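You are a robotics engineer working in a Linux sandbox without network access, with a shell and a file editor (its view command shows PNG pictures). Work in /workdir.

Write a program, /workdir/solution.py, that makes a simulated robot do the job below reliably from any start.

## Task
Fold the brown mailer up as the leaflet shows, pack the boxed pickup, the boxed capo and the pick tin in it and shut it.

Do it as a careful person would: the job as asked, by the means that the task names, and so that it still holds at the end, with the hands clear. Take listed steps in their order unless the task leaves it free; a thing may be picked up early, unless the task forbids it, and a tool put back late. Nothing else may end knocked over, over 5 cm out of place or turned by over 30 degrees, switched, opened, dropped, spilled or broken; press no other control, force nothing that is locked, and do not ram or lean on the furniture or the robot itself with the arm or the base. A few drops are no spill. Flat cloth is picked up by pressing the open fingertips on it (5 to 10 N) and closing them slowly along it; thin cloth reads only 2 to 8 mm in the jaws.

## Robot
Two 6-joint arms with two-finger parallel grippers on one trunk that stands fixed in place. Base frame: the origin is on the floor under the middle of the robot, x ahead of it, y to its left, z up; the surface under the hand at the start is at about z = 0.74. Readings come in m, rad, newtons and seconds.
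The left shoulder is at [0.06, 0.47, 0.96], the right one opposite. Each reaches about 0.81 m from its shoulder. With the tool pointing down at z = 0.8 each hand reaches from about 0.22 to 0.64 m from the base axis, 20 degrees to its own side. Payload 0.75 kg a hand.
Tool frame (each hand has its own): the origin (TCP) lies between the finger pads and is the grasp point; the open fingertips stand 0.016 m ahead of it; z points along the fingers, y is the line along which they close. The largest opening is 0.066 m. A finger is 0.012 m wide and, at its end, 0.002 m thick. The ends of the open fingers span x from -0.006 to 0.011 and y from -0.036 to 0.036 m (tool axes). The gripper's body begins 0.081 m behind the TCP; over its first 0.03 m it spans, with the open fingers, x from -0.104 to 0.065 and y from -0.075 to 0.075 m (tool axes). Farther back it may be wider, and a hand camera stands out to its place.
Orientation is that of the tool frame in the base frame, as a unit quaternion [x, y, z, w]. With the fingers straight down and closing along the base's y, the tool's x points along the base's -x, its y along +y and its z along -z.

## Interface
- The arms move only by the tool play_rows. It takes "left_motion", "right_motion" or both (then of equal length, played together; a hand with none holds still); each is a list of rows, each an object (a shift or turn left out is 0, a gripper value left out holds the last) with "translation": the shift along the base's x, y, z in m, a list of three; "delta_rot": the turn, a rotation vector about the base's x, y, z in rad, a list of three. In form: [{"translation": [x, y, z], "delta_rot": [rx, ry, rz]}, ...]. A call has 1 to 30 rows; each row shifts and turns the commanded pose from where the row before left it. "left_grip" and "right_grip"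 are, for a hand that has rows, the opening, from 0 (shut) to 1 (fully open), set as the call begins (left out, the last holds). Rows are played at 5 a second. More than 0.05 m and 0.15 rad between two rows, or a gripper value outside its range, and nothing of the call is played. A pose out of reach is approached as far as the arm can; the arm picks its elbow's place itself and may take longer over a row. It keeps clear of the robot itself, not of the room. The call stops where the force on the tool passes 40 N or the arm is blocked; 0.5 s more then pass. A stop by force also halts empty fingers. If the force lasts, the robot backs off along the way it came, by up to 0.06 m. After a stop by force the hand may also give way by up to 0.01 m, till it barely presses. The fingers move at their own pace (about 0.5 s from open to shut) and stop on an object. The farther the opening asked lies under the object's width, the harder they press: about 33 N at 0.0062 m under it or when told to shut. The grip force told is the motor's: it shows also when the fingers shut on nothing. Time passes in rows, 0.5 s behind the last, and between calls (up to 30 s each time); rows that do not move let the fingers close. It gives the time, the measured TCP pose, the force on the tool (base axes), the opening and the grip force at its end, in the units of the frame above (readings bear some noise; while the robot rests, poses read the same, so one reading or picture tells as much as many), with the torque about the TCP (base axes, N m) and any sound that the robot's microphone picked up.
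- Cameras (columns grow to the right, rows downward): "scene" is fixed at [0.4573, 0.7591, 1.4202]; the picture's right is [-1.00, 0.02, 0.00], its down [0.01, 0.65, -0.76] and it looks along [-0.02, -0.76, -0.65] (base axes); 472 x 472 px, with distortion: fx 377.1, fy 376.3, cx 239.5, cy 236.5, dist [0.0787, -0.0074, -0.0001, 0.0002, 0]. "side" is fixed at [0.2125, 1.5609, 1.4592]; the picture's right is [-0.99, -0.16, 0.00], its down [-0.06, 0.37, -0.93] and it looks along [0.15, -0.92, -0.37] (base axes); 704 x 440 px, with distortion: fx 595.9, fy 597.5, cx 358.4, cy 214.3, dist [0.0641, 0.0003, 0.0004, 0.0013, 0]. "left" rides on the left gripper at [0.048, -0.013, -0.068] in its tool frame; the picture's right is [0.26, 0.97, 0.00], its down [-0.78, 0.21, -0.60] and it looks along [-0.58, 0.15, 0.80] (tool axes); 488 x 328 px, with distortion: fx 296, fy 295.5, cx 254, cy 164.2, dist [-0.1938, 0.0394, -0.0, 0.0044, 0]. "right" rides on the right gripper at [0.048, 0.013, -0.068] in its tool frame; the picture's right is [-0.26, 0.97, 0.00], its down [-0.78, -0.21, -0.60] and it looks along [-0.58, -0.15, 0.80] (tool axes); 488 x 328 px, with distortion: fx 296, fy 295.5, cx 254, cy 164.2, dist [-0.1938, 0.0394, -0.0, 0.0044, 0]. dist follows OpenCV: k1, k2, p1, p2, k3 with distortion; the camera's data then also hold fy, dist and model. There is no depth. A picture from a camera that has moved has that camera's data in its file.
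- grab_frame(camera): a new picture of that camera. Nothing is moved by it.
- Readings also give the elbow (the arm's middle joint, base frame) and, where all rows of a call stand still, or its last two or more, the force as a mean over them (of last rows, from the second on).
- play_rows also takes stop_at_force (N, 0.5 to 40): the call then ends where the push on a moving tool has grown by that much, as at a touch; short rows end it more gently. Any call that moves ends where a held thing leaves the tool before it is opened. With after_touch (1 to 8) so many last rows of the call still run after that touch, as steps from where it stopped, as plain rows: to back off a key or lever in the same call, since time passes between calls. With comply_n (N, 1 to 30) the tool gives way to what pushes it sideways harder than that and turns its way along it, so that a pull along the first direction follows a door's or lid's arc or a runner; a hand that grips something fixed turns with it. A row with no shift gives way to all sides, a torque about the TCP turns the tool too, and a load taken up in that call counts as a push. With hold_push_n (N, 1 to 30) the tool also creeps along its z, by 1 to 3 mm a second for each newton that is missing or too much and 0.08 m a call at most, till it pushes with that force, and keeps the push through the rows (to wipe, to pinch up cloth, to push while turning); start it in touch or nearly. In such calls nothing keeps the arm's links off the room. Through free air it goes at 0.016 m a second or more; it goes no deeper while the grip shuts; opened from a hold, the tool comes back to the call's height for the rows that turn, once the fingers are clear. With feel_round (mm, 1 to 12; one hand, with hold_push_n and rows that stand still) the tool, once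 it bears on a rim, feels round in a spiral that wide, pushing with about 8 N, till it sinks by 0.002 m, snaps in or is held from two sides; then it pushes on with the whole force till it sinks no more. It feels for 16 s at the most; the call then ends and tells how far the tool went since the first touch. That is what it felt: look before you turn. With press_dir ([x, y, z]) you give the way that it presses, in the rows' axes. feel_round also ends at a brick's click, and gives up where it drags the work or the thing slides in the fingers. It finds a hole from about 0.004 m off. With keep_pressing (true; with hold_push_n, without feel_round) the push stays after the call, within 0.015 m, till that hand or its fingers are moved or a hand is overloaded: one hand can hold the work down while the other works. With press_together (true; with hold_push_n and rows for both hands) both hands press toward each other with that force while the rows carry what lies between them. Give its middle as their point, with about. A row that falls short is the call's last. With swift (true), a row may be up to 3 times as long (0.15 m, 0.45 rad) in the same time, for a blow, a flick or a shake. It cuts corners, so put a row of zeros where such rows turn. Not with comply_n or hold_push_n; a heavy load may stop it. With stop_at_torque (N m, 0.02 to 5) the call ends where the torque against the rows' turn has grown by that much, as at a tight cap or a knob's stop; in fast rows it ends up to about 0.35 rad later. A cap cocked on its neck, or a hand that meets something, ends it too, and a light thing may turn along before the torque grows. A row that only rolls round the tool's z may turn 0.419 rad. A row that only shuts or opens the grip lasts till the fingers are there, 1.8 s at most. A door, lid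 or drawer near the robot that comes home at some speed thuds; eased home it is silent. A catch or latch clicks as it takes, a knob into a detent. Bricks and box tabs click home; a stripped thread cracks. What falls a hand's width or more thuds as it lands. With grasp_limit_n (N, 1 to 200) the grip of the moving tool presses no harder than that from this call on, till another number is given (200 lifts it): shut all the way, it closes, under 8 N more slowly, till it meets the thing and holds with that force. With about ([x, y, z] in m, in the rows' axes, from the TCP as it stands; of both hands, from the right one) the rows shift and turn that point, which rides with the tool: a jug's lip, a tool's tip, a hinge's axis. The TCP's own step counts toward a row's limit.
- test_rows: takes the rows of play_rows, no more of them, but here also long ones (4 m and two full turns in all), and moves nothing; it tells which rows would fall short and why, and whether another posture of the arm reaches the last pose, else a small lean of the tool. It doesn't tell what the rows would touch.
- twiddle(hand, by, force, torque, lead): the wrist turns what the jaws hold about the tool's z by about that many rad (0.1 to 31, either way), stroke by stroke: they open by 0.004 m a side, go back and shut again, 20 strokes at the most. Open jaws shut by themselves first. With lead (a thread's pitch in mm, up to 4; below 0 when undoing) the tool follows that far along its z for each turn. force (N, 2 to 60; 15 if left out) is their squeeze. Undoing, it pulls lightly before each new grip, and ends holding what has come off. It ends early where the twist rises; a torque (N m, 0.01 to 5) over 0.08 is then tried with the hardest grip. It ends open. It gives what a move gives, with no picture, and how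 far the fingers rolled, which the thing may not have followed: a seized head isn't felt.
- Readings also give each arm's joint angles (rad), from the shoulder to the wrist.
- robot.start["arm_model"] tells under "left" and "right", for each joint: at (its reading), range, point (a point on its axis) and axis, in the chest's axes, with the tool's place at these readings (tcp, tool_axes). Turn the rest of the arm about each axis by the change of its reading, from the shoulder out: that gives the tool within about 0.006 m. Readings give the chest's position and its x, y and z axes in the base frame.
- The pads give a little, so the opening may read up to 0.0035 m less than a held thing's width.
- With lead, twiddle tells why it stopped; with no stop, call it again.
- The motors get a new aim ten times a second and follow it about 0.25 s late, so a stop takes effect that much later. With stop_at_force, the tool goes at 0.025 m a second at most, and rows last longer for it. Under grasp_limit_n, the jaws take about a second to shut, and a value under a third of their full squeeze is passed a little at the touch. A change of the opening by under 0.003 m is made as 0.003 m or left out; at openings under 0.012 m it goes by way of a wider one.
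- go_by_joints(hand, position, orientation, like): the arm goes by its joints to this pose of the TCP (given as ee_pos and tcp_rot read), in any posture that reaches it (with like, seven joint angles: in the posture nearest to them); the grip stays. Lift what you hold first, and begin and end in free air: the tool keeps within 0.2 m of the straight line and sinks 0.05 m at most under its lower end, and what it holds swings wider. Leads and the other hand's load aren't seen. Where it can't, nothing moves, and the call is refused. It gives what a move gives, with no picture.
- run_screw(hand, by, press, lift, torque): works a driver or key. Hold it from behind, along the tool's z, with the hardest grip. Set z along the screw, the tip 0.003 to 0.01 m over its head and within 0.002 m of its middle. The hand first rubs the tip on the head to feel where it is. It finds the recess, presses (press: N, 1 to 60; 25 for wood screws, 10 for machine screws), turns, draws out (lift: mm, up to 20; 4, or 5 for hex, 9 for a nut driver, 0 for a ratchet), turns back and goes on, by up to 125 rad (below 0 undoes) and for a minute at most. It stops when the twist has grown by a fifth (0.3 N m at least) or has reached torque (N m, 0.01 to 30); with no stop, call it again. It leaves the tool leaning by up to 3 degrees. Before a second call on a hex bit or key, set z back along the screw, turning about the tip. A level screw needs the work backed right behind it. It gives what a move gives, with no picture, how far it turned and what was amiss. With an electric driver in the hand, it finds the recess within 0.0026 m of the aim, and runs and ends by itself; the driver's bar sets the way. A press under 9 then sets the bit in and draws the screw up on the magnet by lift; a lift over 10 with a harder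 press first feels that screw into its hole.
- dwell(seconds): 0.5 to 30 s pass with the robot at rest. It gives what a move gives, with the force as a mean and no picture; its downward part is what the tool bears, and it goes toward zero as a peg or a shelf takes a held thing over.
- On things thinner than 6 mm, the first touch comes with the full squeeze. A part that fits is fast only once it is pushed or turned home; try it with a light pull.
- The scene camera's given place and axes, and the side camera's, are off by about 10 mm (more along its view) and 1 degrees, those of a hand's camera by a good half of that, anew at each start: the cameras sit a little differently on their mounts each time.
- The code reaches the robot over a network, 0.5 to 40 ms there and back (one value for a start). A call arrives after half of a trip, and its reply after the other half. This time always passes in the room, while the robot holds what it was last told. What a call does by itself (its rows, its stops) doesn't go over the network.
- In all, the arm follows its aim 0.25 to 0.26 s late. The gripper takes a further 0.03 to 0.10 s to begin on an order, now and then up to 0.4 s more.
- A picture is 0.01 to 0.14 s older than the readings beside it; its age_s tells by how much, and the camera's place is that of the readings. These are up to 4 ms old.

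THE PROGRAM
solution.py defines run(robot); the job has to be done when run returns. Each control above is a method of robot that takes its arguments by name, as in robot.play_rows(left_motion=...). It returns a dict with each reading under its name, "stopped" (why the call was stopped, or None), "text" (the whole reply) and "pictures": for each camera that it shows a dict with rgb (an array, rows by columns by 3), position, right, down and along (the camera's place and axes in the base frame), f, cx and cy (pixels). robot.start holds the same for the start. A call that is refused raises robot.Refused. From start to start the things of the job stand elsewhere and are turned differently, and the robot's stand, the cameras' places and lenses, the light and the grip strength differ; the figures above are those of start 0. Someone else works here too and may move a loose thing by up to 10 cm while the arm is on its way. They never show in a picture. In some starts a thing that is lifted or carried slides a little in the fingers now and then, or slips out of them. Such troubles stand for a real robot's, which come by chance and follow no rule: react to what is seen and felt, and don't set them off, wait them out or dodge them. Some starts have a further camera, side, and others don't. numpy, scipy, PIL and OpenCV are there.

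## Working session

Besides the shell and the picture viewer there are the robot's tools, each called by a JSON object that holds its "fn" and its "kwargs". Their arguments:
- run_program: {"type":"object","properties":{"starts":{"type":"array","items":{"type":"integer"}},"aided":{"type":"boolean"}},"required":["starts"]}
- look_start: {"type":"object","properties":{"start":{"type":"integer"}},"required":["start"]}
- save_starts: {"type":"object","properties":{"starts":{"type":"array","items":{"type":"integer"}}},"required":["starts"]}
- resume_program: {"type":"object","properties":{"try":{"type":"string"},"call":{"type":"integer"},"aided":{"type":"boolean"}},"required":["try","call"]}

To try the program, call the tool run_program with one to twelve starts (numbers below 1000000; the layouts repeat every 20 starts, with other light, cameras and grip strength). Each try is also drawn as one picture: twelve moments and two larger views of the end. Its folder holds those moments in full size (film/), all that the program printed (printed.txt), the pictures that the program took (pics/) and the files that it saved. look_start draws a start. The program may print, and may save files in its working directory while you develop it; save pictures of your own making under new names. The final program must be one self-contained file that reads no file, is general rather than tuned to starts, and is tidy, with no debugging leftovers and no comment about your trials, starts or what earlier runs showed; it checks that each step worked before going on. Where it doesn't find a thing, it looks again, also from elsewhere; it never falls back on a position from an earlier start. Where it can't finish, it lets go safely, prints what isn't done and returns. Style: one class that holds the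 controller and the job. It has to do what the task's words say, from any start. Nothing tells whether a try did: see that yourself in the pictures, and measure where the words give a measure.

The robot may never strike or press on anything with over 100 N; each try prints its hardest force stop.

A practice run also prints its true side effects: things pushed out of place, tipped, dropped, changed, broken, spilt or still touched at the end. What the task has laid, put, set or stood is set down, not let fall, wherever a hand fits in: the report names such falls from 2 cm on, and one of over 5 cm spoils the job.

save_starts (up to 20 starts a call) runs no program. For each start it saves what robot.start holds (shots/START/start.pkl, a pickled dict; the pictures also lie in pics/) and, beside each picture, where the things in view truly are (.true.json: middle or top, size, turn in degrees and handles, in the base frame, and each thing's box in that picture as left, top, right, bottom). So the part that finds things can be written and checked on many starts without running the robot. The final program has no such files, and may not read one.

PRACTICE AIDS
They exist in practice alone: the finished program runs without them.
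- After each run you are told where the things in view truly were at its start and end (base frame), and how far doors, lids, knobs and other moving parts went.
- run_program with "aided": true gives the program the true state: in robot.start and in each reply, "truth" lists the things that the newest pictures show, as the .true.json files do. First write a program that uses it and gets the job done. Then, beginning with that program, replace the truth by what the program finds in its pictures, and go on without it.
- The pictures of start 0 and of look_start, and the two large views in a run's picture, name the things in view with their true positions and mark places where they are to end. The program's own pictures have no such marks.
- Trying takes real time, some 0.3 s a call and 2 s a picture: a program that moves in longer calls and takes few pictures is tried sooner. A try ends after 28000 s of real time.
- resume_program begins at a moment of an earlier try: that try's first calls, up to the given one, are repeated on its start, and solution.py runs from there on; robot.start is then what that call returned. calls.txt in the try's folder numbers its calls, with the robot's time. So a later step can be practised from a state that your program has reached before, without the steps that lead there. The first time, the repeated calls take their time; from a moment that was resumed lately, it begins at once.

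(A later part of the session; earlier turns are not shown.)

```bash
cd /workdir; ls -R runs/002_start0; cat runs/002_start0/calls.txt; cut -c1-700 runs/002_start0/printed.txt | grep -v "^right_\|^chest" | head -90
```

```text
runs/002_start0:
calls.txt
film
film.png
pics
printed.txt
solution.py

runs/002_start0/film:
00_0s.png
01_0s.png
02_7s.png
03_7s.png
04_7s.png
05_7s.png
06_7s.png
07_7s.png
08_7s.png
09_7s.png
10_7s.png
11_7s.png

runs/002_start0/pics:
000_left.json
000_left.png
000_right.json
000_right.png
000_scene.json
000_scene.png
000_side.json
000_side.png
003_left.json
003_left.png
005_left.json
005_left.png
007_left.json
007_left.png
009_left.json
009_left.png
012_left.json
012_left.png
013_scene.json
013_scene.png
014_side.json
014_side.png
1 0.9 s play_rows
2 2.9 s go_by_joints
3 2.9 s grab_frame
4 2.9 s grab_frame
5 3.0 s grab_frame
6 5.0 s go_by_joints
7 5.0 s grab_frame
8 6.8 s go_by_joints
9 6.8 s grab_frame
10 6.8 s grab_frame
11 6.9 s grab_frame
12 6.9 s test_rows
['Refused', 'start']
[{'name': 'brown mailer', 'centre': [0.358, 0.155, 0.741], 'size': [0.206, 0.123, 0.003], 'yaw': -122.0, 'tilt': 0, 'foot_top_z': [0.74, 0.743]}, {'name': 'boxed pickup', 'centre': [0.353, -0.239, 0.76], 'size': [0.1, 0.045, 0.022], 'yaw': -81.0, 'tilt': 0, 'foot_top_z': [0.749, 0.771]}, {'name': 'brown mailer inside', 'top': [0.361, 0.153, 0.743], 'size': [0.162, 0.096], 'yaw': -122.0}, {'name': 'boxed capo', 'centre': [0.505, -0.215, 0.758], 'size': [0.085, 0.036, 0.018], 'yaw': -81.0, 'tilt': 0, 'foot_top_z': [0.749, 0.767]}, {'name': 'pick tin', 'centre': [0.429, -0.227, 0.757], 'size': [0.06, 0.042, 0.016], 'yaw': -81.0, 'tilt': 0, 'foot_top_z': [0.749, 0.765]}, {'name': 'brown mailer r
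{'stopped': None, 'text': "clock: 0.9\nleft_ee_pos: [0.3432, 0.0808, 1.0804]\nleft_tcp_rot: [0.003, 1.0, 0.004, -0.003]\nleft_contact_force: [-10.0, 13.8, -9.1]\nleft_wrist_torque: [-0.27, -0.09, -0.01]\nleft_gripper_width: 0.066\nleft_gripper_force: 0.0\nleft_joint angles: [0.942, 0.499, 0.0, 0.784, 0.0, 1.869, 0.935]\nleft_elbow: [0.1749, 0.3119, 1.1949]\nright_ee_pos: [0.3077, -0.173, 1.0561]\nright_tcp_rot: [-0.002, 1.0, -0.004, -0.005]\nright_contact_force: [0.5, 0.9, 1.3]\nright_wrist_torque: [-0.25, 0.03, -0.01]\nright_gripper_width: 0.066\nright_gripper_force: 0.0\nright_joint angles: [0.874, 0.101, 0.0, 1.457, 0.003, 1.597, 0.869]\nright_elbow: [0.1178, -0.4011, 1.2521]\nleft joints
clock: 2.9
left_ee_pos: [0.5586, 0.1498, 0.969]
left_tcp_rot: [0.002, 0.928, 0.006, 0.372]
left_contact_force: [5.2, -4.8, 3.3]
left_wrist_torque: [0.11, 0.19, 0.18]
left_gripper_width: 0.066
left_gripper_force: 0.1
left_joint angles: [0.73, 0.496, 0.0, 1.354, -0.7, 0.812, 1.093]
left_elbow: [0.2049, 0.3402, 1.1961]
{'stopped': None, 'text': 'taken', 'taken': '', 'truth': [{'name': 'brown mailer', 'centre': [0.358, 0.155, 0.741], 'size': [0.206, 0.123, 0.003], 'yaw': -122.0, 'tilt': 0, 'foot_top_z': [0.74, 0.743]}, {'name': 'boxed pickup', 'centre': [0.353, -0.239, 0.76], 'size': [0.1, 0.045, 0.022], 'yaw': -81.0, 'tilt': 0, 'foot_top_z': [0.749, 0.771]}, {'name': 'brown mailer inside', 'top': [0.361, 0.153, 0.743], 'size': [0.162, 0.096], 'yaw': -122.0}, {'name': 'boxed capo', 'centre': [0.505, -0.215, 0.758], 'size': [0.085, 0.036, 0.018], 'yaw': -81.0, 'tilt': 0, 'foot_top_z': [0.749, 0.767]}, {'name': 'pick tin', 'centre': [0.429, -0.227, 0.757], 'size': [0.06, 0.042, 0.016], 'yaw': -81.0, 'tilt': 0
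REF it found no way there; nothing moved
REF it found no way there; nothing moved
clock: 5.0
left_ee_pos: [0.3, 0.152, 0.9642]
left_tcp_rot: [-0.005, 0.949, 0.015, -0.315]
left_contact_force: [2.0, -2.0, -6.0]
left_wrist_torque: [-0.09, -0.31, 0.13]
left_gripper_width: 0.066
left_gripper_force: 0.0
left_joint angles: [0.731, 0.485, 0.0, 1.333, 0.405, 1.826, 0.744]
left_elbow: [0.2029, 0.3409, 1.1978]
clock: 6.8
left_ee_pos: [0.3968, 0.1022, 0.9368]
left_tcp_rot: [-0.004, 0.948, 0.011, -0.317]
left_contact_force: [6.4, -5.6, 1.4]
left_wrist_torque: [0.13, 0.27, -0.13]
left_gripper_width: 0.066
left_gripper_force: 0.1
left_joint angles: [0.682, 1.075, 0.0, 0.344, 0.473, 2.208, 0.881]
left_elbow: [0.2869, 0.2859, 1.051]
{'stopped': None, 'text': 'left hand would fall short: row 1 (row 1: joint 5 at its end (1 is at the shoulder); short by 0.5 m and 0.0 rad; no clear posture reaches the last pose from here)', 'left hand would fall short': 'row 1 (row 1: joint 5 at its end (1 is at the shoulder); short by 0.5 m and 0.0 rad; no clear posture reaches the last pose from here)', 'truth': [{'name': 'brown mailer', 'centre': [0.358, 0.155, 0.741], 'size': [0.206, 0.123, 0.003], 'yaw': -122.0, 'tilt': 0, 'foot_top_z': [0.74, 0.743]}, {'name': 'boxed pickup', 'centre': [0.353, -0.239, 0.76], 'size': [0.1, 0.045, 0.022], 'yaw': -81.0, 'tilt': 0, 'foot_top_z': [0.749, 0.771]}, {'name': 'brown mailer inside', 'top': [0.
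```

View /workdir/runs/002_start0/film.png

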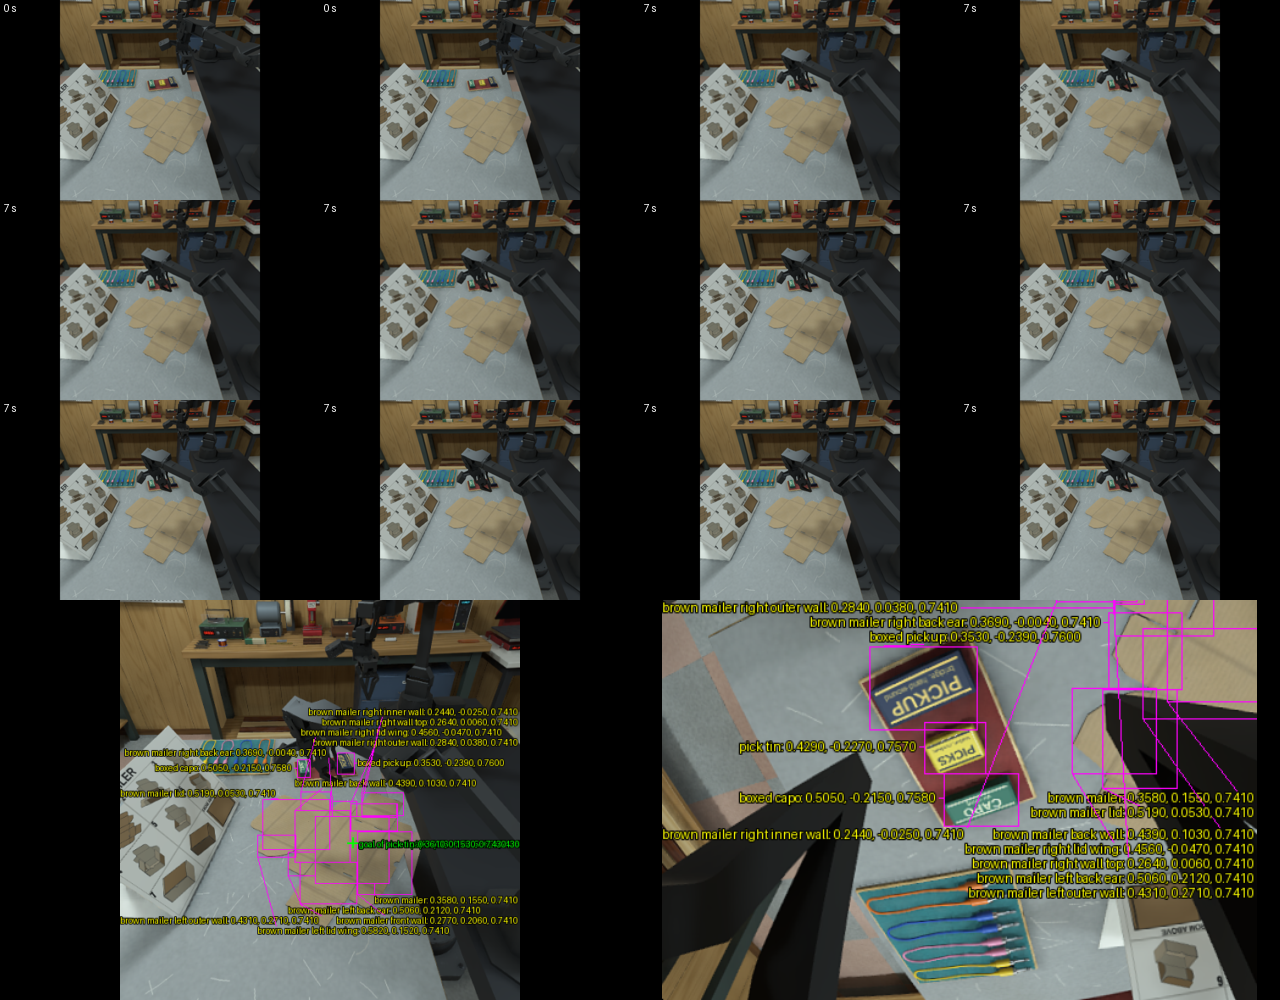

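```bash
cd /workdir; python3 -c "
import cv2,numpy as np
d='runs/002_start0/pics/'
a=[cv2.resize(cv2.rotate(cv2.imread(d+n+'_left.png'),cv2.ROTATE_180),None,fx=2,fy=2,interpolation=cv2.INTER_CUBIC) for n in ['003','005','009','012']]
cv2.imwrite('tmp/a.png',np.vstack([np.hstack(a[:2]),np.hstack(a[2:])]))
"; grep -o "'pictures': [^}]*}" runs/002_start0/printed.txt; sed -n 3p runs/002_start0/printed.txt | cut -c700-2200
```

```text
'pictures': []}
'pictures': ['left']}
'pictures': {}
s allow a turn about the tool's z of: [3.84, -2.094]\nchest position: [-0.0, 0.0002, 0.9601]\nchest axes: [[1.0, 0.0, 0.0], [0.0, 1.0, 0.0], [0.0, 0.0, 1.0]]", 'clock': 0.9, 'left_ee_pos': [0.3432, 0.0808, 1.0804], 'left_tcp_rot': [0.003, 1.0, 0.004, -0.003], 'left_contact_force': [-10.0, 13.8, -9.1], 'left_wrist_torque': [-0.27, -0.09, -0.01], 'left_gripper_width': 0.066, 'left_gripper_force': 0.0, 'left_joint angles': [0.942, 0.499, 0.0, 0.784, 0.0, 1.869, 0.935], 'left_elbow': [0.1749, 0.3119, 1.1949], 'right_ee_pos': [0.3077, -0.173, 1.0561], 'right_tcp_rot': [-0.002, 1.0, -0.004, -0.005], 'right_contact_force': [0.5, 0.9, 1.3], 'right_wrist_torque': [-0.25, 0.03, -0.01], 'right_gripper_width': 0.066, 'right_gripper_force': 0.0, 'right_joint angles': [0.874, 0.101, 0.0, 1.457, 0.003, 1.597, 0.869], 'right_elbow': [0.1178, -0.4011, 1.2521], "left joints allow a turn about the tool's z of": [3.84, -2.094], 'chest position': [-0.0, 0.0002, 0.9601], 'chest axes': [[1.0, 0.0, 0.0], [0.0, 1.0, 0.0], [0.0, 0.0, 1.0]], 'truth': [{'name': 'brown mailer', 'centre': [0.358, 0.155, 0.741], 'size': [0.206, 0.123, 0.003], 'yaw': -122.0, 'tilt': 0, 'foot_top_z': [0.74, 0.743]}, {'name': 'boxed pickup', 'centre': [0.353, -0.239, 0.76], 'size': [0.1, 0.045, 0.022], 'yaw': -81.0, 'tilt': 0, 'foot_top_z': [0.749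, 0.771]}, {'name': 'brown mailer inside', 'top': [0.361, 0.153, 0.743], 'size': [0.162, 0.096], 'yaw': -122.0}, {'name': 'boxed capo', 'centre': [0.505, -0.215, 0.758], 'size': [0.08
```

View /workdir/tmp/a.png

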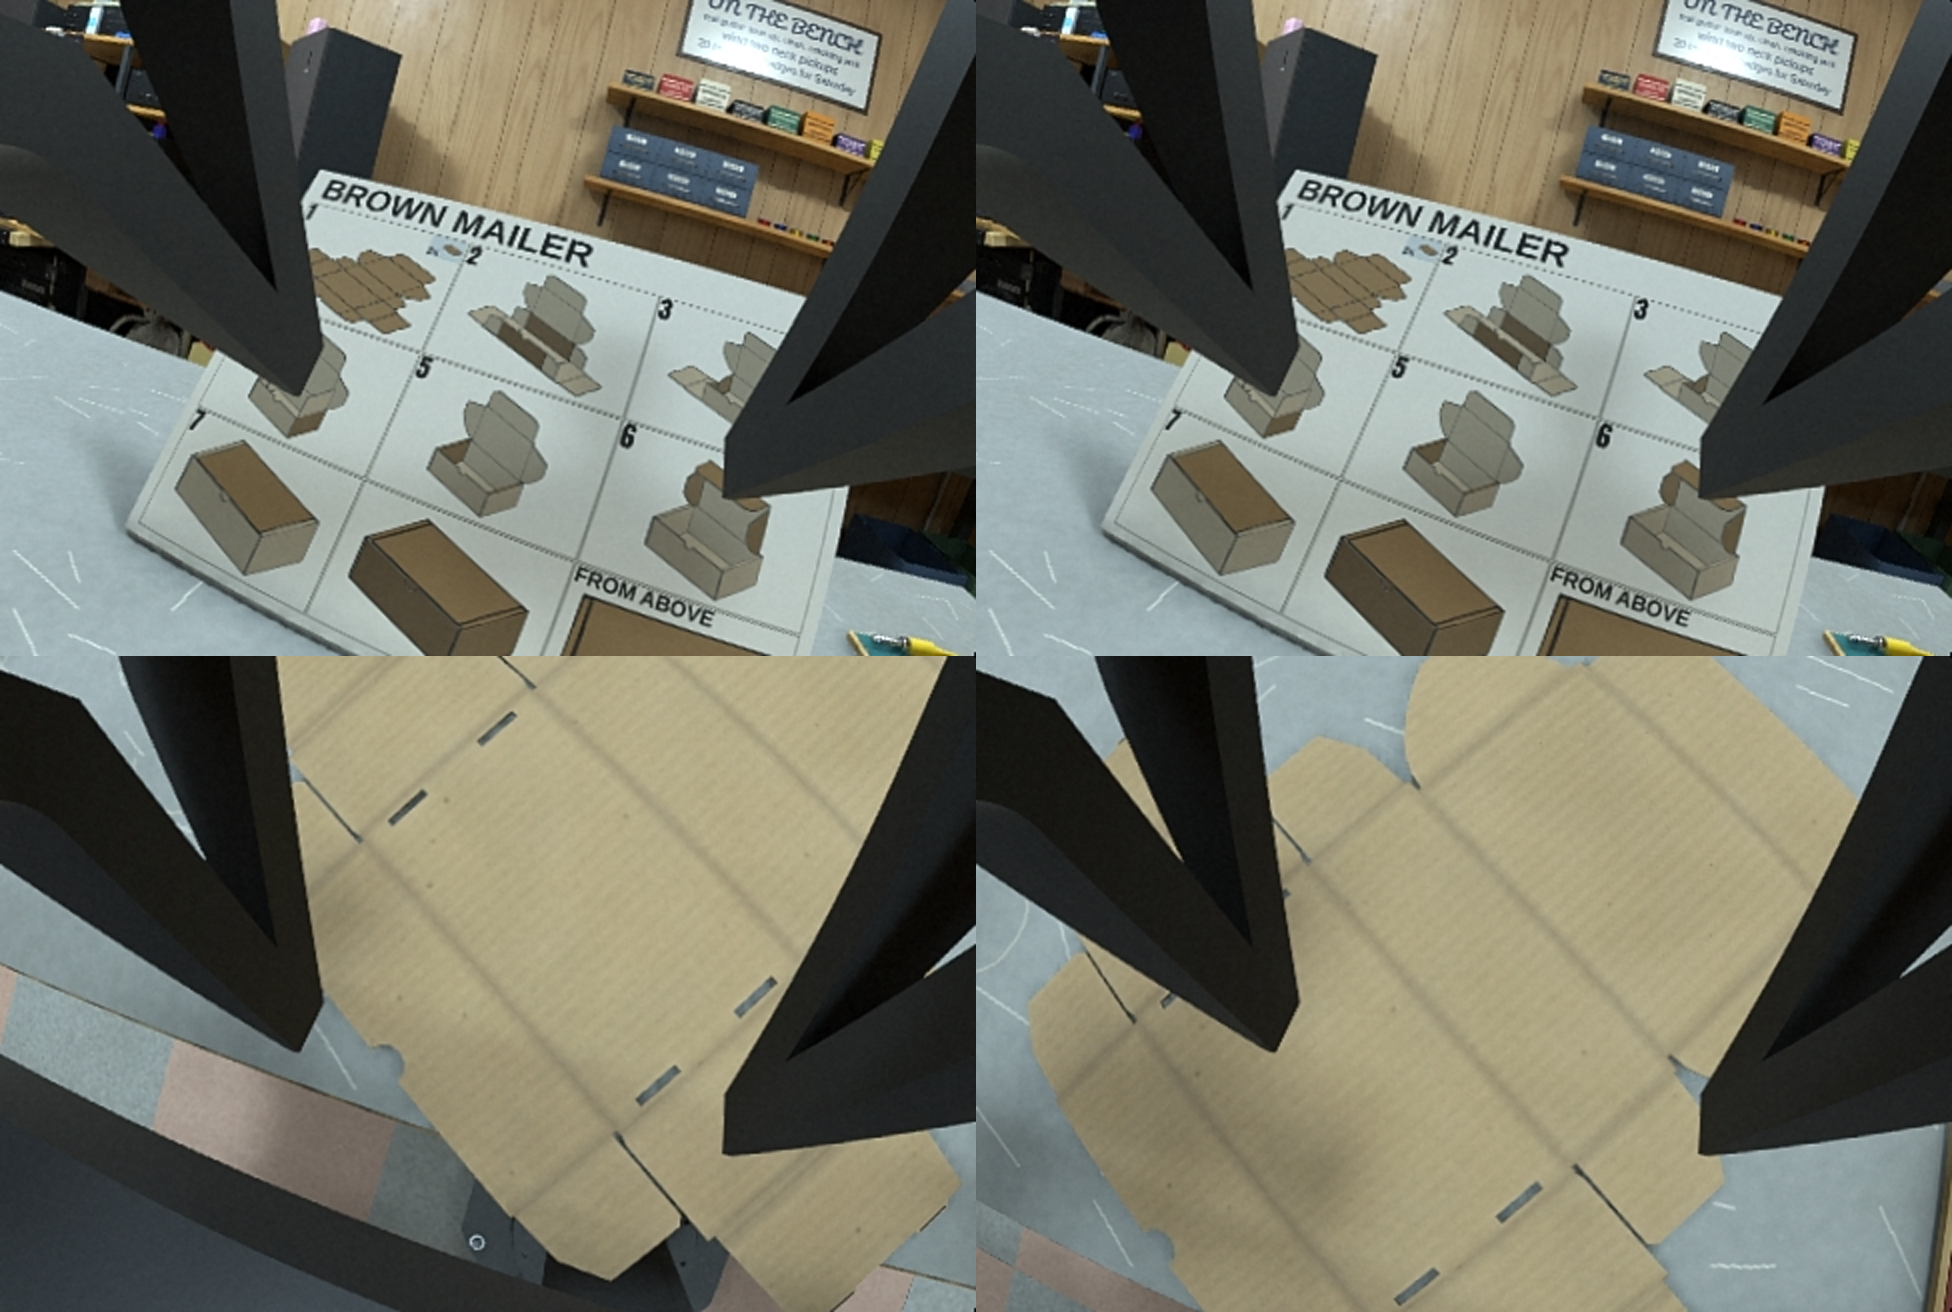

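```bash
cd /workdir; mkdir -p dev; cat > dev/base.py <<'E'
import numpy as np, cv2, time, pickle
from scipy.spatial.transform import Rotation as Rot
np.set_printoptions(precision=4,suppress=True,linewidth=200)
def unit(v):
    v=np.array(v,float); return v/np.linalg.norm(v)
def tool(z, x):
    z=unit(z);x=np.array(x,float);x=unit(x-z*(x@z))
    return np.c_[x,np.cross(z,x),z]
def rv(v): return Rot.from_rotvec(v).as_matrix()
def logR(R): return Rot.from_matrix(R).as_rotvec()
class Dev:
    def __init__(s,robot):
        s.r=robot; s.last=robot.start; s.truth={}; s.log=[]; s.note(robot.start); s.n=0
    def note(s,r):
        if 'left_ee_pos' in r: s.last=r
        for t in r.get('truth',[]) or []: s.truth[t['name']]=t
        s.log.append({k:v for k,v in r.items() if k not in('pictures','text')})
        return r
    def pose(s,h):
        return np.array(s.last[h+'_ee_pos']),Rot.from_quat(s.last[h+'_tcp_rot']).as_matrix()
    def rows(s,p,R,way,step,turn):
        out=[]
        for q,Q in way:
            q=np.array(q,float);Q=R if Q is None else Q
            w=logR(Q@R.T);n=max(1,int(np.ceil(max(np.linalg.norm(q-p)/step,np.linalg.norm(w)/turn))))
            out+=[{'translation':list((q-p)/n),'delta_rot':list(w/n)}]*n
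            p,R=q,Q
        return out
    def play(s,h,rows,grip=None,**k):
        for i in range(0,len(rows),30):
            a={h+'_motion':rows[i:i+30]}
            if grip is not None:a[h+'_grip']=grip
            r=s.note(s.r.play_rows(**a,**k))
            if r['stopped']: print('STOP',h,r['stopped']);break
        return r
    def move(s,h,way,grip=None,step=0.03,turn=0.12,**k):
        return s.play(h,s.rows(*s.pose(h),way,step,turn),grip,**k)
    def by(s,h,d,n=1,w=(0,0,0),**k):
        return s.play(h,[{'translation':list(np.array(d)/n),'delta_rot':list(np.array(w)/n)}]*n,**k)
    def go(s,h,p,R,**k):
        try: return s.note(s.r.go_by_joints(hand=h,position=list(p),orientation=list(Rot.from_matrix(R).as_quat()),**k))
        except s.r.Refused as e: print('REF',e)
    def pic(s,c):
        r=s.note(s.r.grab_frame(camera=c)); p=r['pictures'][c]
        s.log[-1]['pic']=(c,p); return p
    def show(s,h,tag=''):
        print(tag,h,np.array(s.last[h+'_ee_pos']),'F',s.last[h+'_contact_force'],'w',s.last[h+'_gripper_width'])
    def save(s): pickle.dump(s.log,open('log.pkl','wb'))
    def box(s):
        m=s.truth['brown mailer'];a=np.radians(m['yaw'])
        return np.r_[m['centre'][:2],0.74],rv([0,0,a])
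    def angles(s):
        return {k[13:]:t['now'] for k,t in s.truth.items() if 'now' in t}
E
cat > dev/e1.py <<'E'
def run(robot):
    d=Dev(robot)
    o,M=d.box()
    print(robot.start['left_ee_pos'])
    D=tool([0,0,-1],[-1,0,0])
    d.move('left',[([0.33,0.12,0.85],D)],grip=0); d.show('left')
    # hysteresis
    for ax in range(3):
        for st in [0.002]*6+[-0.002]*10+[0.002]*4:
            v=np.zeros(3);v[ax]=st
            d.by('left',v); d.show('left',f'{ax} {st}')
    # views
    for z,y,x,t in [(0.93,0.05,0.33,-0.6),(0.9,0.1,0.45,-0.6),(0.88,0.2,0.33,-0.6),(0.88,0.05,0.3,-0.6),(0.88,0.05,0.27,-0.3),(0.88,0.0,0.33,0),(0.86,0.18,0.45,0),(0.86,0.05,0.45,0),(0.95,0.1,0.25,0),(1.0,0.1,0.35,-0.4)]:
        d.move('left',[([x,y,z],tool([np.sin(t),0,-np.cos(t)],[-1,0,0]))]); d.show('left',(x,y,z)); d.pic('left')
    d.move('left',[([0.58,0.15,0.9],tool([0.4,0,-1],[-1,0,0]))],grip=1); d.pic('left')
    d.move('left',[([0.33,0.3,0.95],D)]); 
    for z,y,x,t in [(0.93,-0.05,0.33,-0.6),(0.9,-0.05,0.45,-0.6),(0.88,-0.15,0.33,-0.6),(0.88,0.0,0.3,-0.6),(0.88,0.0,0.33,0),(0.86,-0.1,0.45,0),(1.0,-0.05,0.35,-0.4)]:
        d.move('right',[([x,y,z],tool([np.sin(t),0,-np.cos(t)],[-1,0,0]))],grip=0); d.show('right',(x,y,z)); d.pic('right')
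    d.save()
E
cat dev/base.py dev/e1.py > solution.py
```

```text
(no output)
```

{"fn": "run_program", "kwargs": {"starts": [13], "aided": true}}

```text
start 13: the program ran to its end; ended at 77 s after 98 calls; force stops 0; side effects: none; picture: runs/003_start13/film.png
truly, at the start (base frame, m): brown mailer middle [0.318, 0.037, 0.741], turned -68.0 degrees; boxed pickup middle [0.357, -0.29, 0.76], turned -87.0 degrees; brown mailer inside top [0.321, 0.038, 0.743], turned -68.0 degrees; boxed capo middle [0.511, -0.283, 0.758], turned -87.0 degrees; pick tin middle [0.434, -0.286, 0.757], turned -87.0 degrees; red goods board middle [0.432, -0.286, 0.744], turned -87.0 degrees; brown mailer front wall middle [0.229, 0.001, 0.741], turned to 0.0 degrees (shut 90.0, open 0.0); orange patch cord middle [0.619, -0.364, 0.752]; orange jack plug middle [0.602, -0.246, 0.756], turned -179.0 degrees; brown mailer right inner wall middle [0.397, -0.161, 0.741], turned to 0.0 degrees (shut 90.0, open 0.0); brown mailer back wall middle [0.407, 0.073, 0.741], turned to -0.0 degrees (shut 90.0, open 0.0); brown mailer left outer wall middle [0.266, 0.165, 0.741], turned to 0.0 degrees (shut 90.0, open 0.0); brown mailer left front ear middle [0.182, 0.12, 0.741], turned to -0.0 degrees (shut 90.0, open 0.0); brown mailer right outer wall middle [0.369, -0.091, 0.741], turned to 0.0 degrees (shut 90.0, open 0.0); brown mailer right front ear middle [0.277, -0.117, 0.741], turned to -0.0 degrees (shut 90.0, open 0.0); orange jack plug middle [0.636, -0.246, 0.756], turned -180.0 degrees
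truly, at the end (base frame, m): brown mailer middle [0.318, 0.037, 0.741], turned -68.0 degrees; boxed pickup middle [0.357, -0.29, 0.76], turned -87.0 degrees; brown mailer inside top [0.321, 0.038, 0.743], turned -68.0 degrees; boxed capo middle [0.511, -0.283, 0.758], turned -87.0 degrees; pick tin middle [0.434, -0.286, 0.757], turned -87.0 degrees; brown mailer left back ear middle [0.358, 0.191, 0.741], turned to 0.0 degrees (shut 90.0, open 0.0); brown mailer left inner wall middle [0.238, 0.235, 0.741], turned to 0.0 degrees (shut 90.0, open 0.0); brown mailer left wall top middle [0.252, 0.2, 0.741], turned to 0.0 degrees (shut 90.0, open 0.0); brown mailer left lid wing middle [0.451, 0.217, 0.741], turned to 0.0 degrees (shut 90.0, open 0.0); brown mailer left outer wall middle [0.266, 0.165, 0.741], turned to 0.0 degrees (shut 90.0, open 0.0); brown mailer right outer wall middle [0.369, -0.091, 0.741], turned to 0.0 degrees (shut 90.0, open 0.0); brown mailer right wall top middle [0.383, -0.126, 0.741], turned to 0.0 degrees (shut 90.0, open 0.0); brown mailer right back ear middle [0.453, -0.046, 0.741], turned to 0.0 degrees (shut 90.0, open 0.0); brown mailer right front ear middle [0.277, -0.117, 0.741], turned to -0.0 degrees (shut 90.0, open 0.0); brown mailer right inner wall middle [0.397, -0.161, 0.741], turned to 0.0 degrees (shut 90.0, open 0.0); brown mailer back wall middle [0.407, 0.073, 0.741], turned to -0.0 degrees (shut 90.0, open 0.0)
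truly, parts that move: brown mailer front wall turns from 90 (shut) to 0 (open) degrees: 0 at the start, 0 to 0 on the way, 0 at the end; brown mailer right inner wall turns from 90 (shut) to 0 (open) degrees: 0 at the start, 0 to 0 on the way, 0 at the end; brown mailer back wall turns from 90 (shut) to 0 (open) degrees: -0 at the start, -0 to -0 on the way, -0 at the end; brown mailer left outer wall turns from 90 (shut) to 0 (open) degrees: 0 at the start, 0 to 0 on the way, 0 at the end; brown mailer left front ear turns from 90 (shut) to 0 (open) degrees: -0 at the start, -0 to -0 on the way, -0 at the end; brown mailer right outer wall turns from 90 (shut) to 0 (open) degrees: 0 at the start, 0 to 0 on the way, 0 at the end; brown mailer right front ear turns from 90 (shut) to 0 (open) degrees: -0 at the start, -0 to -0 on the way, -0 at the end; brown mailer left back ear turns from 90 (shut) to 0 (open) degrees: 0 at the start, 0 to 0 on the way, 0 at the end
3264 0.1223 0.8504] F [6.5, -8.8, -2.4] w 0.0
2 0.002 left [0.3261 0.1229 0.8504] F [4.7, -7.1, -4.8] w 0.0
2 0.002 left [0.3254 0.1242 0.8505] F [3.9, -5.6, -6.0] w 0.0
2 0.002 left [0.3255 0.1245 0.8522] F [3.9, -5.4, -5.1] w 0.0
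2 0.002 left [0.3249 0.1251 0.8536] F [2.6, -4.5, -6.1] w 0.0
2 0.002 left [0.3246 0.1256 0.8549] F [2.2, -2.3, -7.3] w 0.0
2 -0.002 left [0.3245 0.1257 0.8552] F [2.5, -4.0, -3.4] w 0.0
2 -0.002 left [0.3251 0.1249 0.8552] F [1.6, -2.5, -2.0] w 0.0
2 -0.002 left [0.3258 0.1242 0.8554] F [2.8, -3.1, -1.3] w 0.0
2 -0.002 left [0.3264 0.1234 0.8552] F [3.1, -5.3, 0.2] w 0.0
2 -0.002 left [0.3272 0.1223 0.8553] F [2.9, -4.3, 0.4] w 0.0
2 -0.002 left [0.3277 0.1217 0.8553] F [1.1, -2.4, 2.6] w 0.0
2 -0.002 left [0.3283 0.1208 0.855 ] F [1.2, -3.2, 2.6] w 0.0
2 -0.002 left [0.3281 0.121  0.8536] F [1.7, -1.8, 3.7] w 0.0
2 -0.002 left [0.3283 0.1209 0.8526] F [1.3, -1.8, 4.0] w 0.0
2 -0.002 left [0.3283 0.1208 0.8505] F [0.7, -2.5, 5.3] w 0.0
2 0.002 left [0.3282 0.1209 0.8504] F [0.3, -0.5, 2.0] w 0.0
2 0.002 left [0.3279 0.1215 0.8503] F [0.7, -1.1, 1.2] w 0.0
2 0.002 left [0.3272 0.1224 0.8504] F [-0.7, -0.4, -1.7] w 0.0
2 0.002 left [0.3265 0.1231 0.8501] F [1.3, -0.7, -2.6] w 0.0
(0.33, 0.05, 0.93) left [0.3313 0.0501 0.9312] F [-13.8, 15.4, -1.6] w 0.0
(0.45, 0.1, 0.9) left [0.389  0.0746 0.9171] F [-8.1, 7.1, 1.3] w 0.0
(0.33, 0.2, 0.88) left [0.3286 0.1974 0.8763] F [11.3, -8.2, -3.8] w 0.0
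(0.3, 0.05, 0.88) left [0.2983 0.0544 0.8838] F [-9.9, 12.9, -0.2] w 0.0
(0.27, 0.05, 0.88) left [0.271  0.0478 0.8717] F [8.4, -12.8, -2.6] w 0.0
(0.33, 0.0, 0.88) left [0.3278 0.0029 0.8879] F [-7.2, 14.3, 0.2] w 0.0
(0.45, 0.18, 0.86) left [0.4514 0.1774 0.8512] F [13.5, -9.3, -3.1] w 0.0
(0.45, 0.05, 0.86) left [0.4489 0.0495 0.8681] F [-2.0, 0.7, 1.4] w 0.0
(0.25, 0.1, 0.95) left [0.2539 0.0969 0.9464] F [7.9, -11.6, -1.3] w 0.0
(0.35, 0.1, 1.0) left [0.3489 0.1043 1.0041] F [-11.4, 11.9, -5.4] w 0.0
(0.33, -0.05, 0.93) right [ 0.3308 -0.0517  0.9287] F [-12.8, -14.0, -3.3] w 0.0
(0.45, -0.05, 0.9) right [ 0.3665 -0.0521  0.9184] F [-6.5, -7.0, 0.0] w 0.0
(0.33, -0.15, 0.88) right [ 0.3305 -0.1473  0.8767] F [11.3, 9.7, -4.2] w 0.0
(0.3, 0.0, 0.88) right [ 0.2989 -0.0035  0.8841] F [-13.4, -17.3, 0.0] w 0.0
(0.33, 0.0, 0.88) right [ 0.3284 -0.      0.8676] F [10.9, 19.1, -1.9] w 0.0
(0.45, -0.1, 0.86) right [ 0.4496 -0.1032  0.8649] F [-5.5, -5.4, -1.8] w 0.0
(0.35, -0.05, 1.0) right [ 0.3542 -0.0465  1.0047] F [-4.1, -4.1, 0.4] w 0.0
```

```bash
cd /workdir; head -46 runs/003_start13/printed.txt | awk '{print $1,$2,$4,$5,$6}' | paste - - - ; python3 -c "
import cv2,numpy as np,pickle
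L=pickle.load(open('runs/003_start13/log.pkl','rb'))
P=[l['pic'] for l in L if 'pic' in l]
a=[cv2.rotate(p['rgb'][...,::-1],cv2.ROTATE_180) for c,p in P]
a+= [a[0]*0]*2
cv2.imwrite('tmp/a.png',np.vstack([np.hstack(a[i:i+4]) for i in range(0,20,4)]))
"
```

```text
[0.2867, 0.0307,   	left [0.3282 0.858 ] F	0 0.002 [0.3291 0.122 0.8566]
0 0.002 [0.3301 0.1234 0.8547]	0 0.002 [0.3312 0.124 0.8535]	0 0.002 [0.3329 0.1241 0.8534]
0 0.002 [0.3353 0.124 0.8543]	0 0.002 [0.3378 0.1239 0.8545]	0 -0.002 [0.3379 0.1238 0.8545]
0 -0.002 [0.3379 0.1238 0.8545]	0 -0.002 [0.3359 0.1237 0.8532]	0 -0.002 [0.3332 0.124 0.8514]
0 -0.002 [0.3307 0.1239 0.8503]	0 -0.002 [0.329 0.1243 0.8489]	0 -0.002 [0.327 0.1243 0.8476]
0 -0.002 [0.3248 0.1246 0.8472]	0 -0.002 [0.3235 0.1242 0.8467]	0 -0.002 [0.3205 0.1249 0.8464]
0 0.002 [0.3205 0.1249 0.8465]	0 0.002 [0.3205 0.1249 0.8466]	0 0.002 [0.3225 0.1255 0.8474]
0 0.002 [0.3244 0.1252 0.8487]	1 0.002 [0.3255 0.1259 0.8489]	1 0.002 [0.3261 0.126 0.8488]
1 0.002 [0.3258 0.1288 0.8471]	1 0.002 [0.3254 0.1307 0.8463]	1 0.002 [0.3262 0.1322 0.8468]
1 0.002 [0.3262 0.1344 0.8472]	1 -0.002 [0.3264 0.1349 0.8471]	1 -0.002 [0.3264 0.1349 0.8473]
1 -0.002 [0.3271 0.133 0.8487]	1 -0.002 [0.3264 0.1301 0.8506]	1 -0.002 [0.327 0.1284 0.8524]
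1 -0.002 [0.3271 0.1256 0.8539]	1 -0.002 [0.3275 0.1237 0.8542]	1 -0.002 [0.3272 0.1218 0.8539]
1 -0.002 [0.3276 0.1207 0.8538]	1 -0.002 [0.3278 0.1181 0.8545]	1 0.002 [0.3278 0.118 0.8545]
1 0.002 [0.3278 0.118 0.8544]	1 0.002 [0.3266 0.1198 0.8523]	1 0.002 [0.3267 0.1218 0.8509]
2 0.002 [0.3264 0.1223 0.8504]	2 0.002 [0.3261 0.1229 0.8504]	2 0.002 [0.3254 0.1242 0.8505]
2 0.002 [0.3255 0.1245 0.8522]		
```

View /workdir/tmp/a.png

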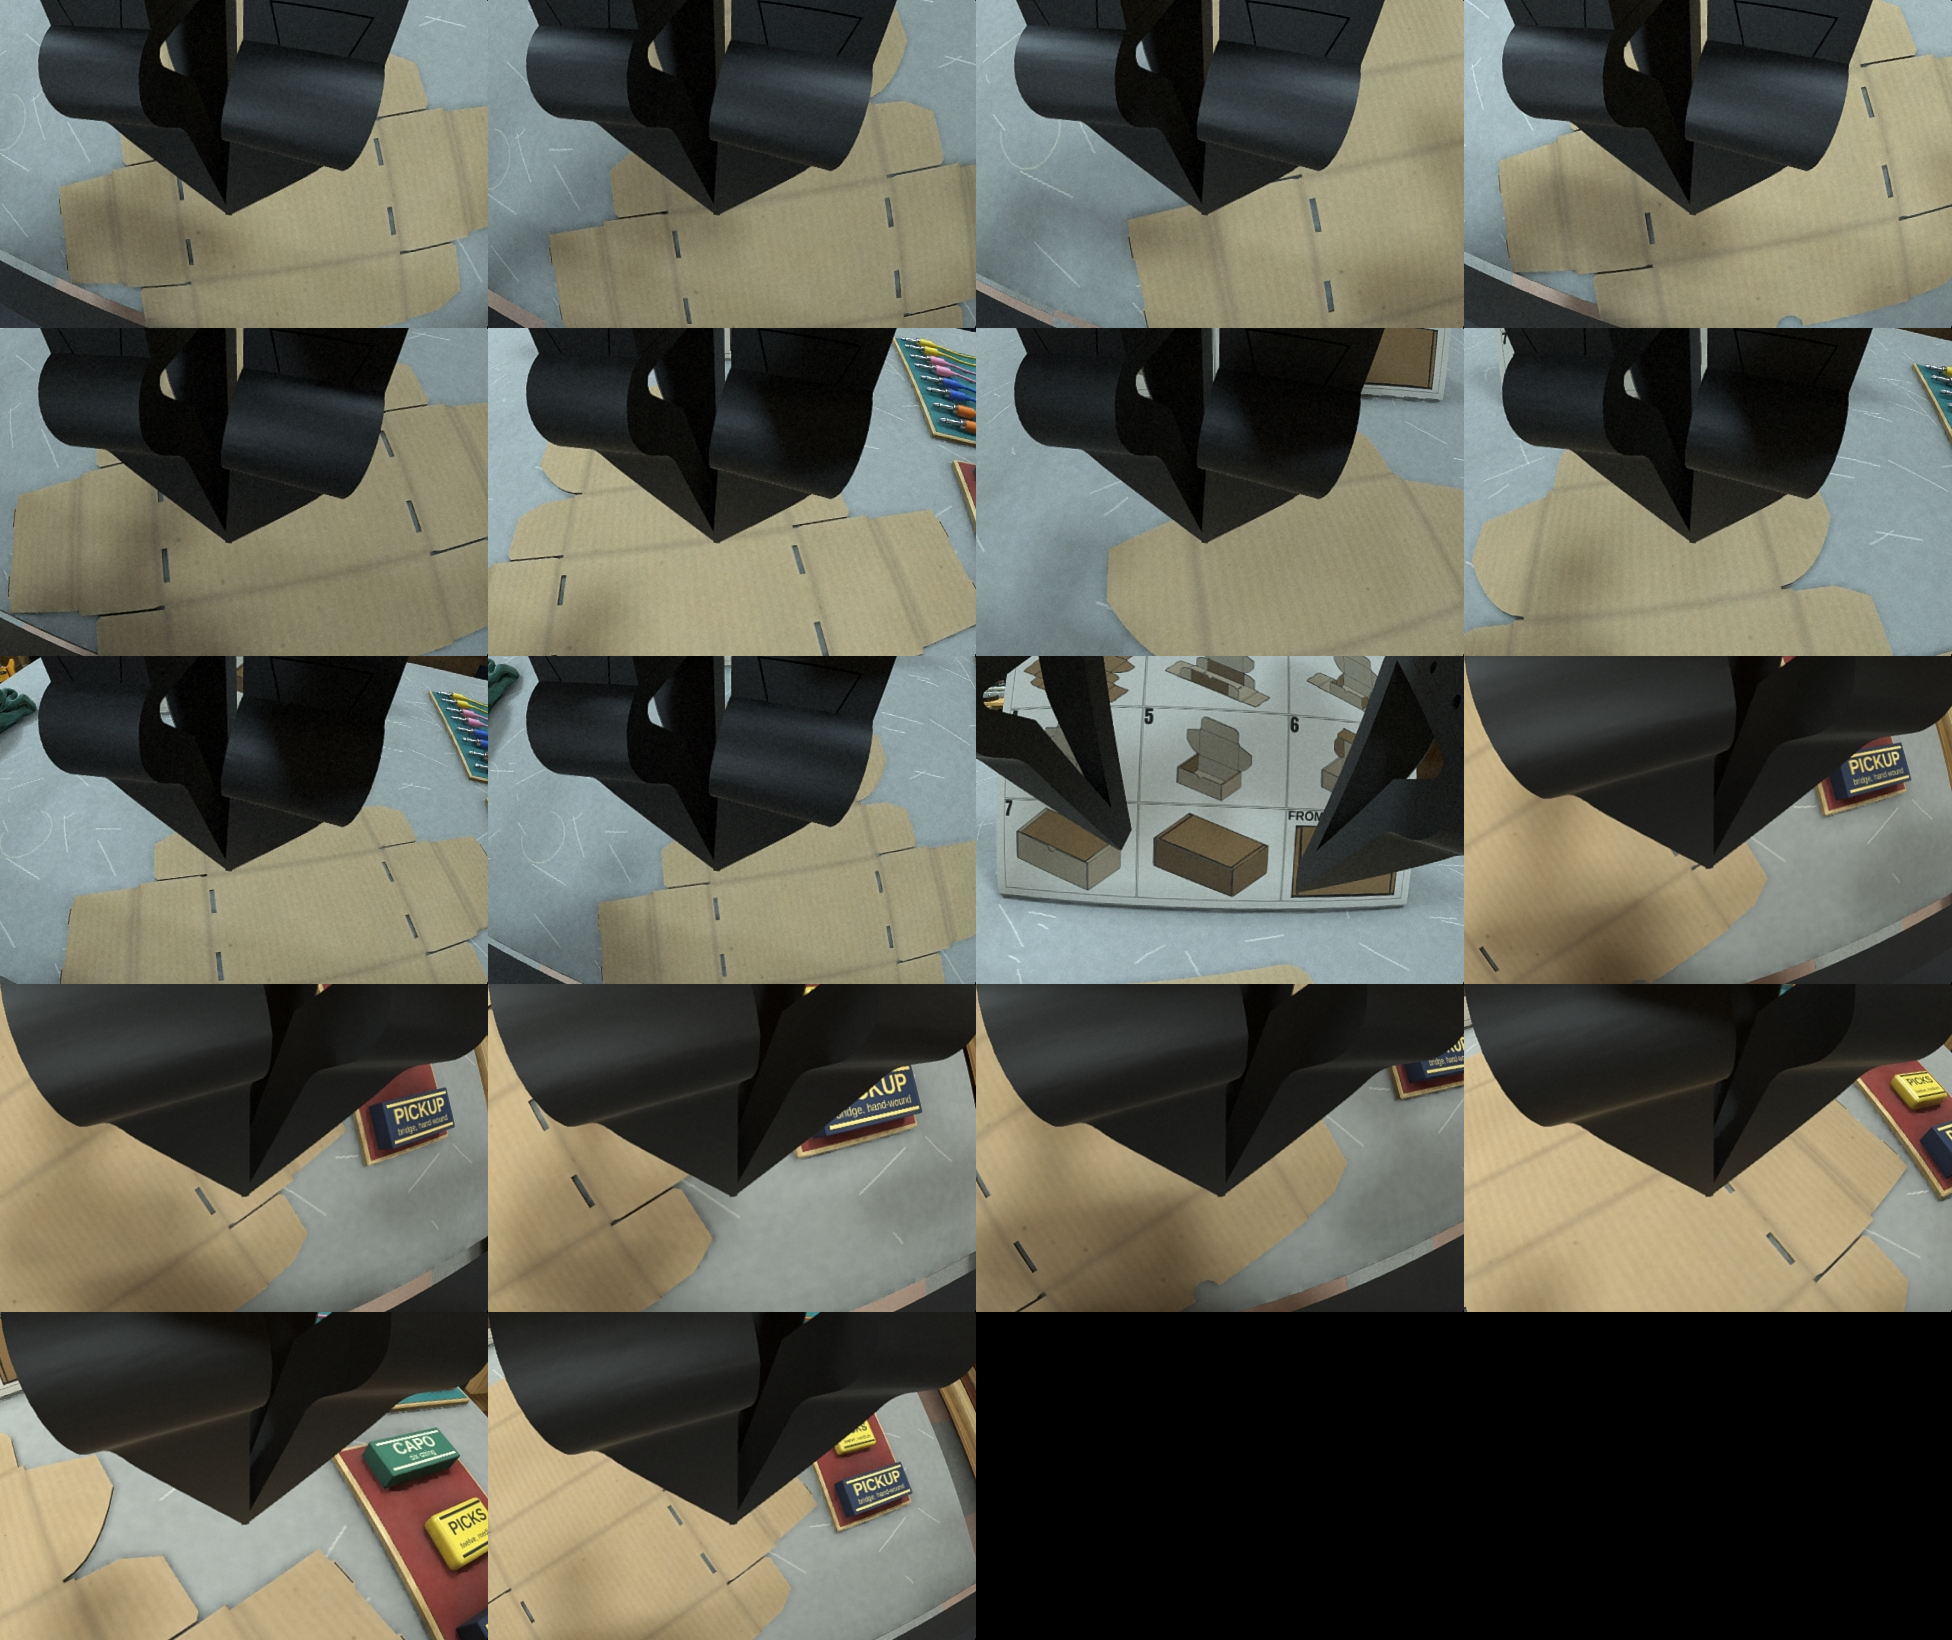

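```bash
cd /workdir; cat > dev/vis0.py <<'E'
import numpy as np,cv2,pickle,json,glob
from scipy.spatial.transform import Rotation as Rot
np.set_printoptions(precision=4,suppress=True,linewidth=200)
def rv(v): return Rot.from_rotvec(v).as_matrix()
def campose(p): 
    R=np.c_[p['right'],p['down'],p['along']];U,S,V=np.linalg.svd(R);return np.array(p['position']),U@V
def proj(p,P,pose=None):
    c,R=pose or campose(p)
    Q=(P-c)@R; z=np.maximum(Q[...,2],1e-3);x=Q[...,0]/z;y=Q[...,1]/z
    k1,k2,p1,p2,k3=p['dist'];r=x*x+y*y;g=1+k1*r+k2*r*r+k3*r**3
    u=p['f']*(x*g+2*p1*x*y+p2*(r+2*x*x))+p['cx'];v=p['fy']*(y*g+p1*(r+2*y*y)+2*p2*x*y)+p['cy']
    bad=(Q[...,2]<1e-2)|(r>2.5)
    return np.stack([np.where(bad,-999,u),np.where(bad,-999,v)],-1)
def rect(p,o,M,res=0.001,pose=None,ext=(-.27,.27,-.15,.33)):
    X,Y=np.meshgrid(np.arange(ext[0],ext[1],res),np.arange(ext[3],ext[2],-res))
    P=np.stack([X,Y,X*0+0.003],-1)@M.T+o
    uv=proj(p,P,pose).astype(np.float32)
    return cv2.remap(p['rgb'],uv[...,0],uv[...,1],cv2.INTER_CUBIC)
def shot(s):
    d=pickle.load(open(f'shots/{s}/start.pkl','rb'));T={}
    for f in glob.glob(f'shots/{s}/pics/*.true.json'):
        for t in json.load(open(f))['things']: T[t['name']]=t
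    m=T['brown mailer']
    return d,T,np.r_[m['centre'][:2],.74],rv([0,0,np.radians(m['yaw'])])
E
python3 - <<'E'
import sys;sys.path.insert(0,'dev')
from vis0 import *
d,T,o,M=shot(16)
im=rect(d['pictures']['scene'],o,M,0.0003)
d,T,o,M=shot(17)
im=rect(d['pictures']['scene'],o,M,0.0003)[...,::-1].copy()
for x in np.arange(-.25,.26,.05):
    u=int((x+.27)/.0003);cv2.line(im,(u,0),(u,im.shape[0]),(0,0,255),1);cv2.putText(im,f'{x*1000:.0f}',(u+2,15),0,.6,(0,0,255),2)
for y in np.arange(-.1,.31,.05):
    v=int((.33-y)/.0003);cv2.line(im,(0,v),(im.shape[1],v),(0,0,255),1);cv2.putText(im,f'{y*1000:.0f}',(2,v-3),0,.6,(0,0,255),2)
cv2.imwrite('tmp/a.png',im)
E
```

```text
(no output)
```

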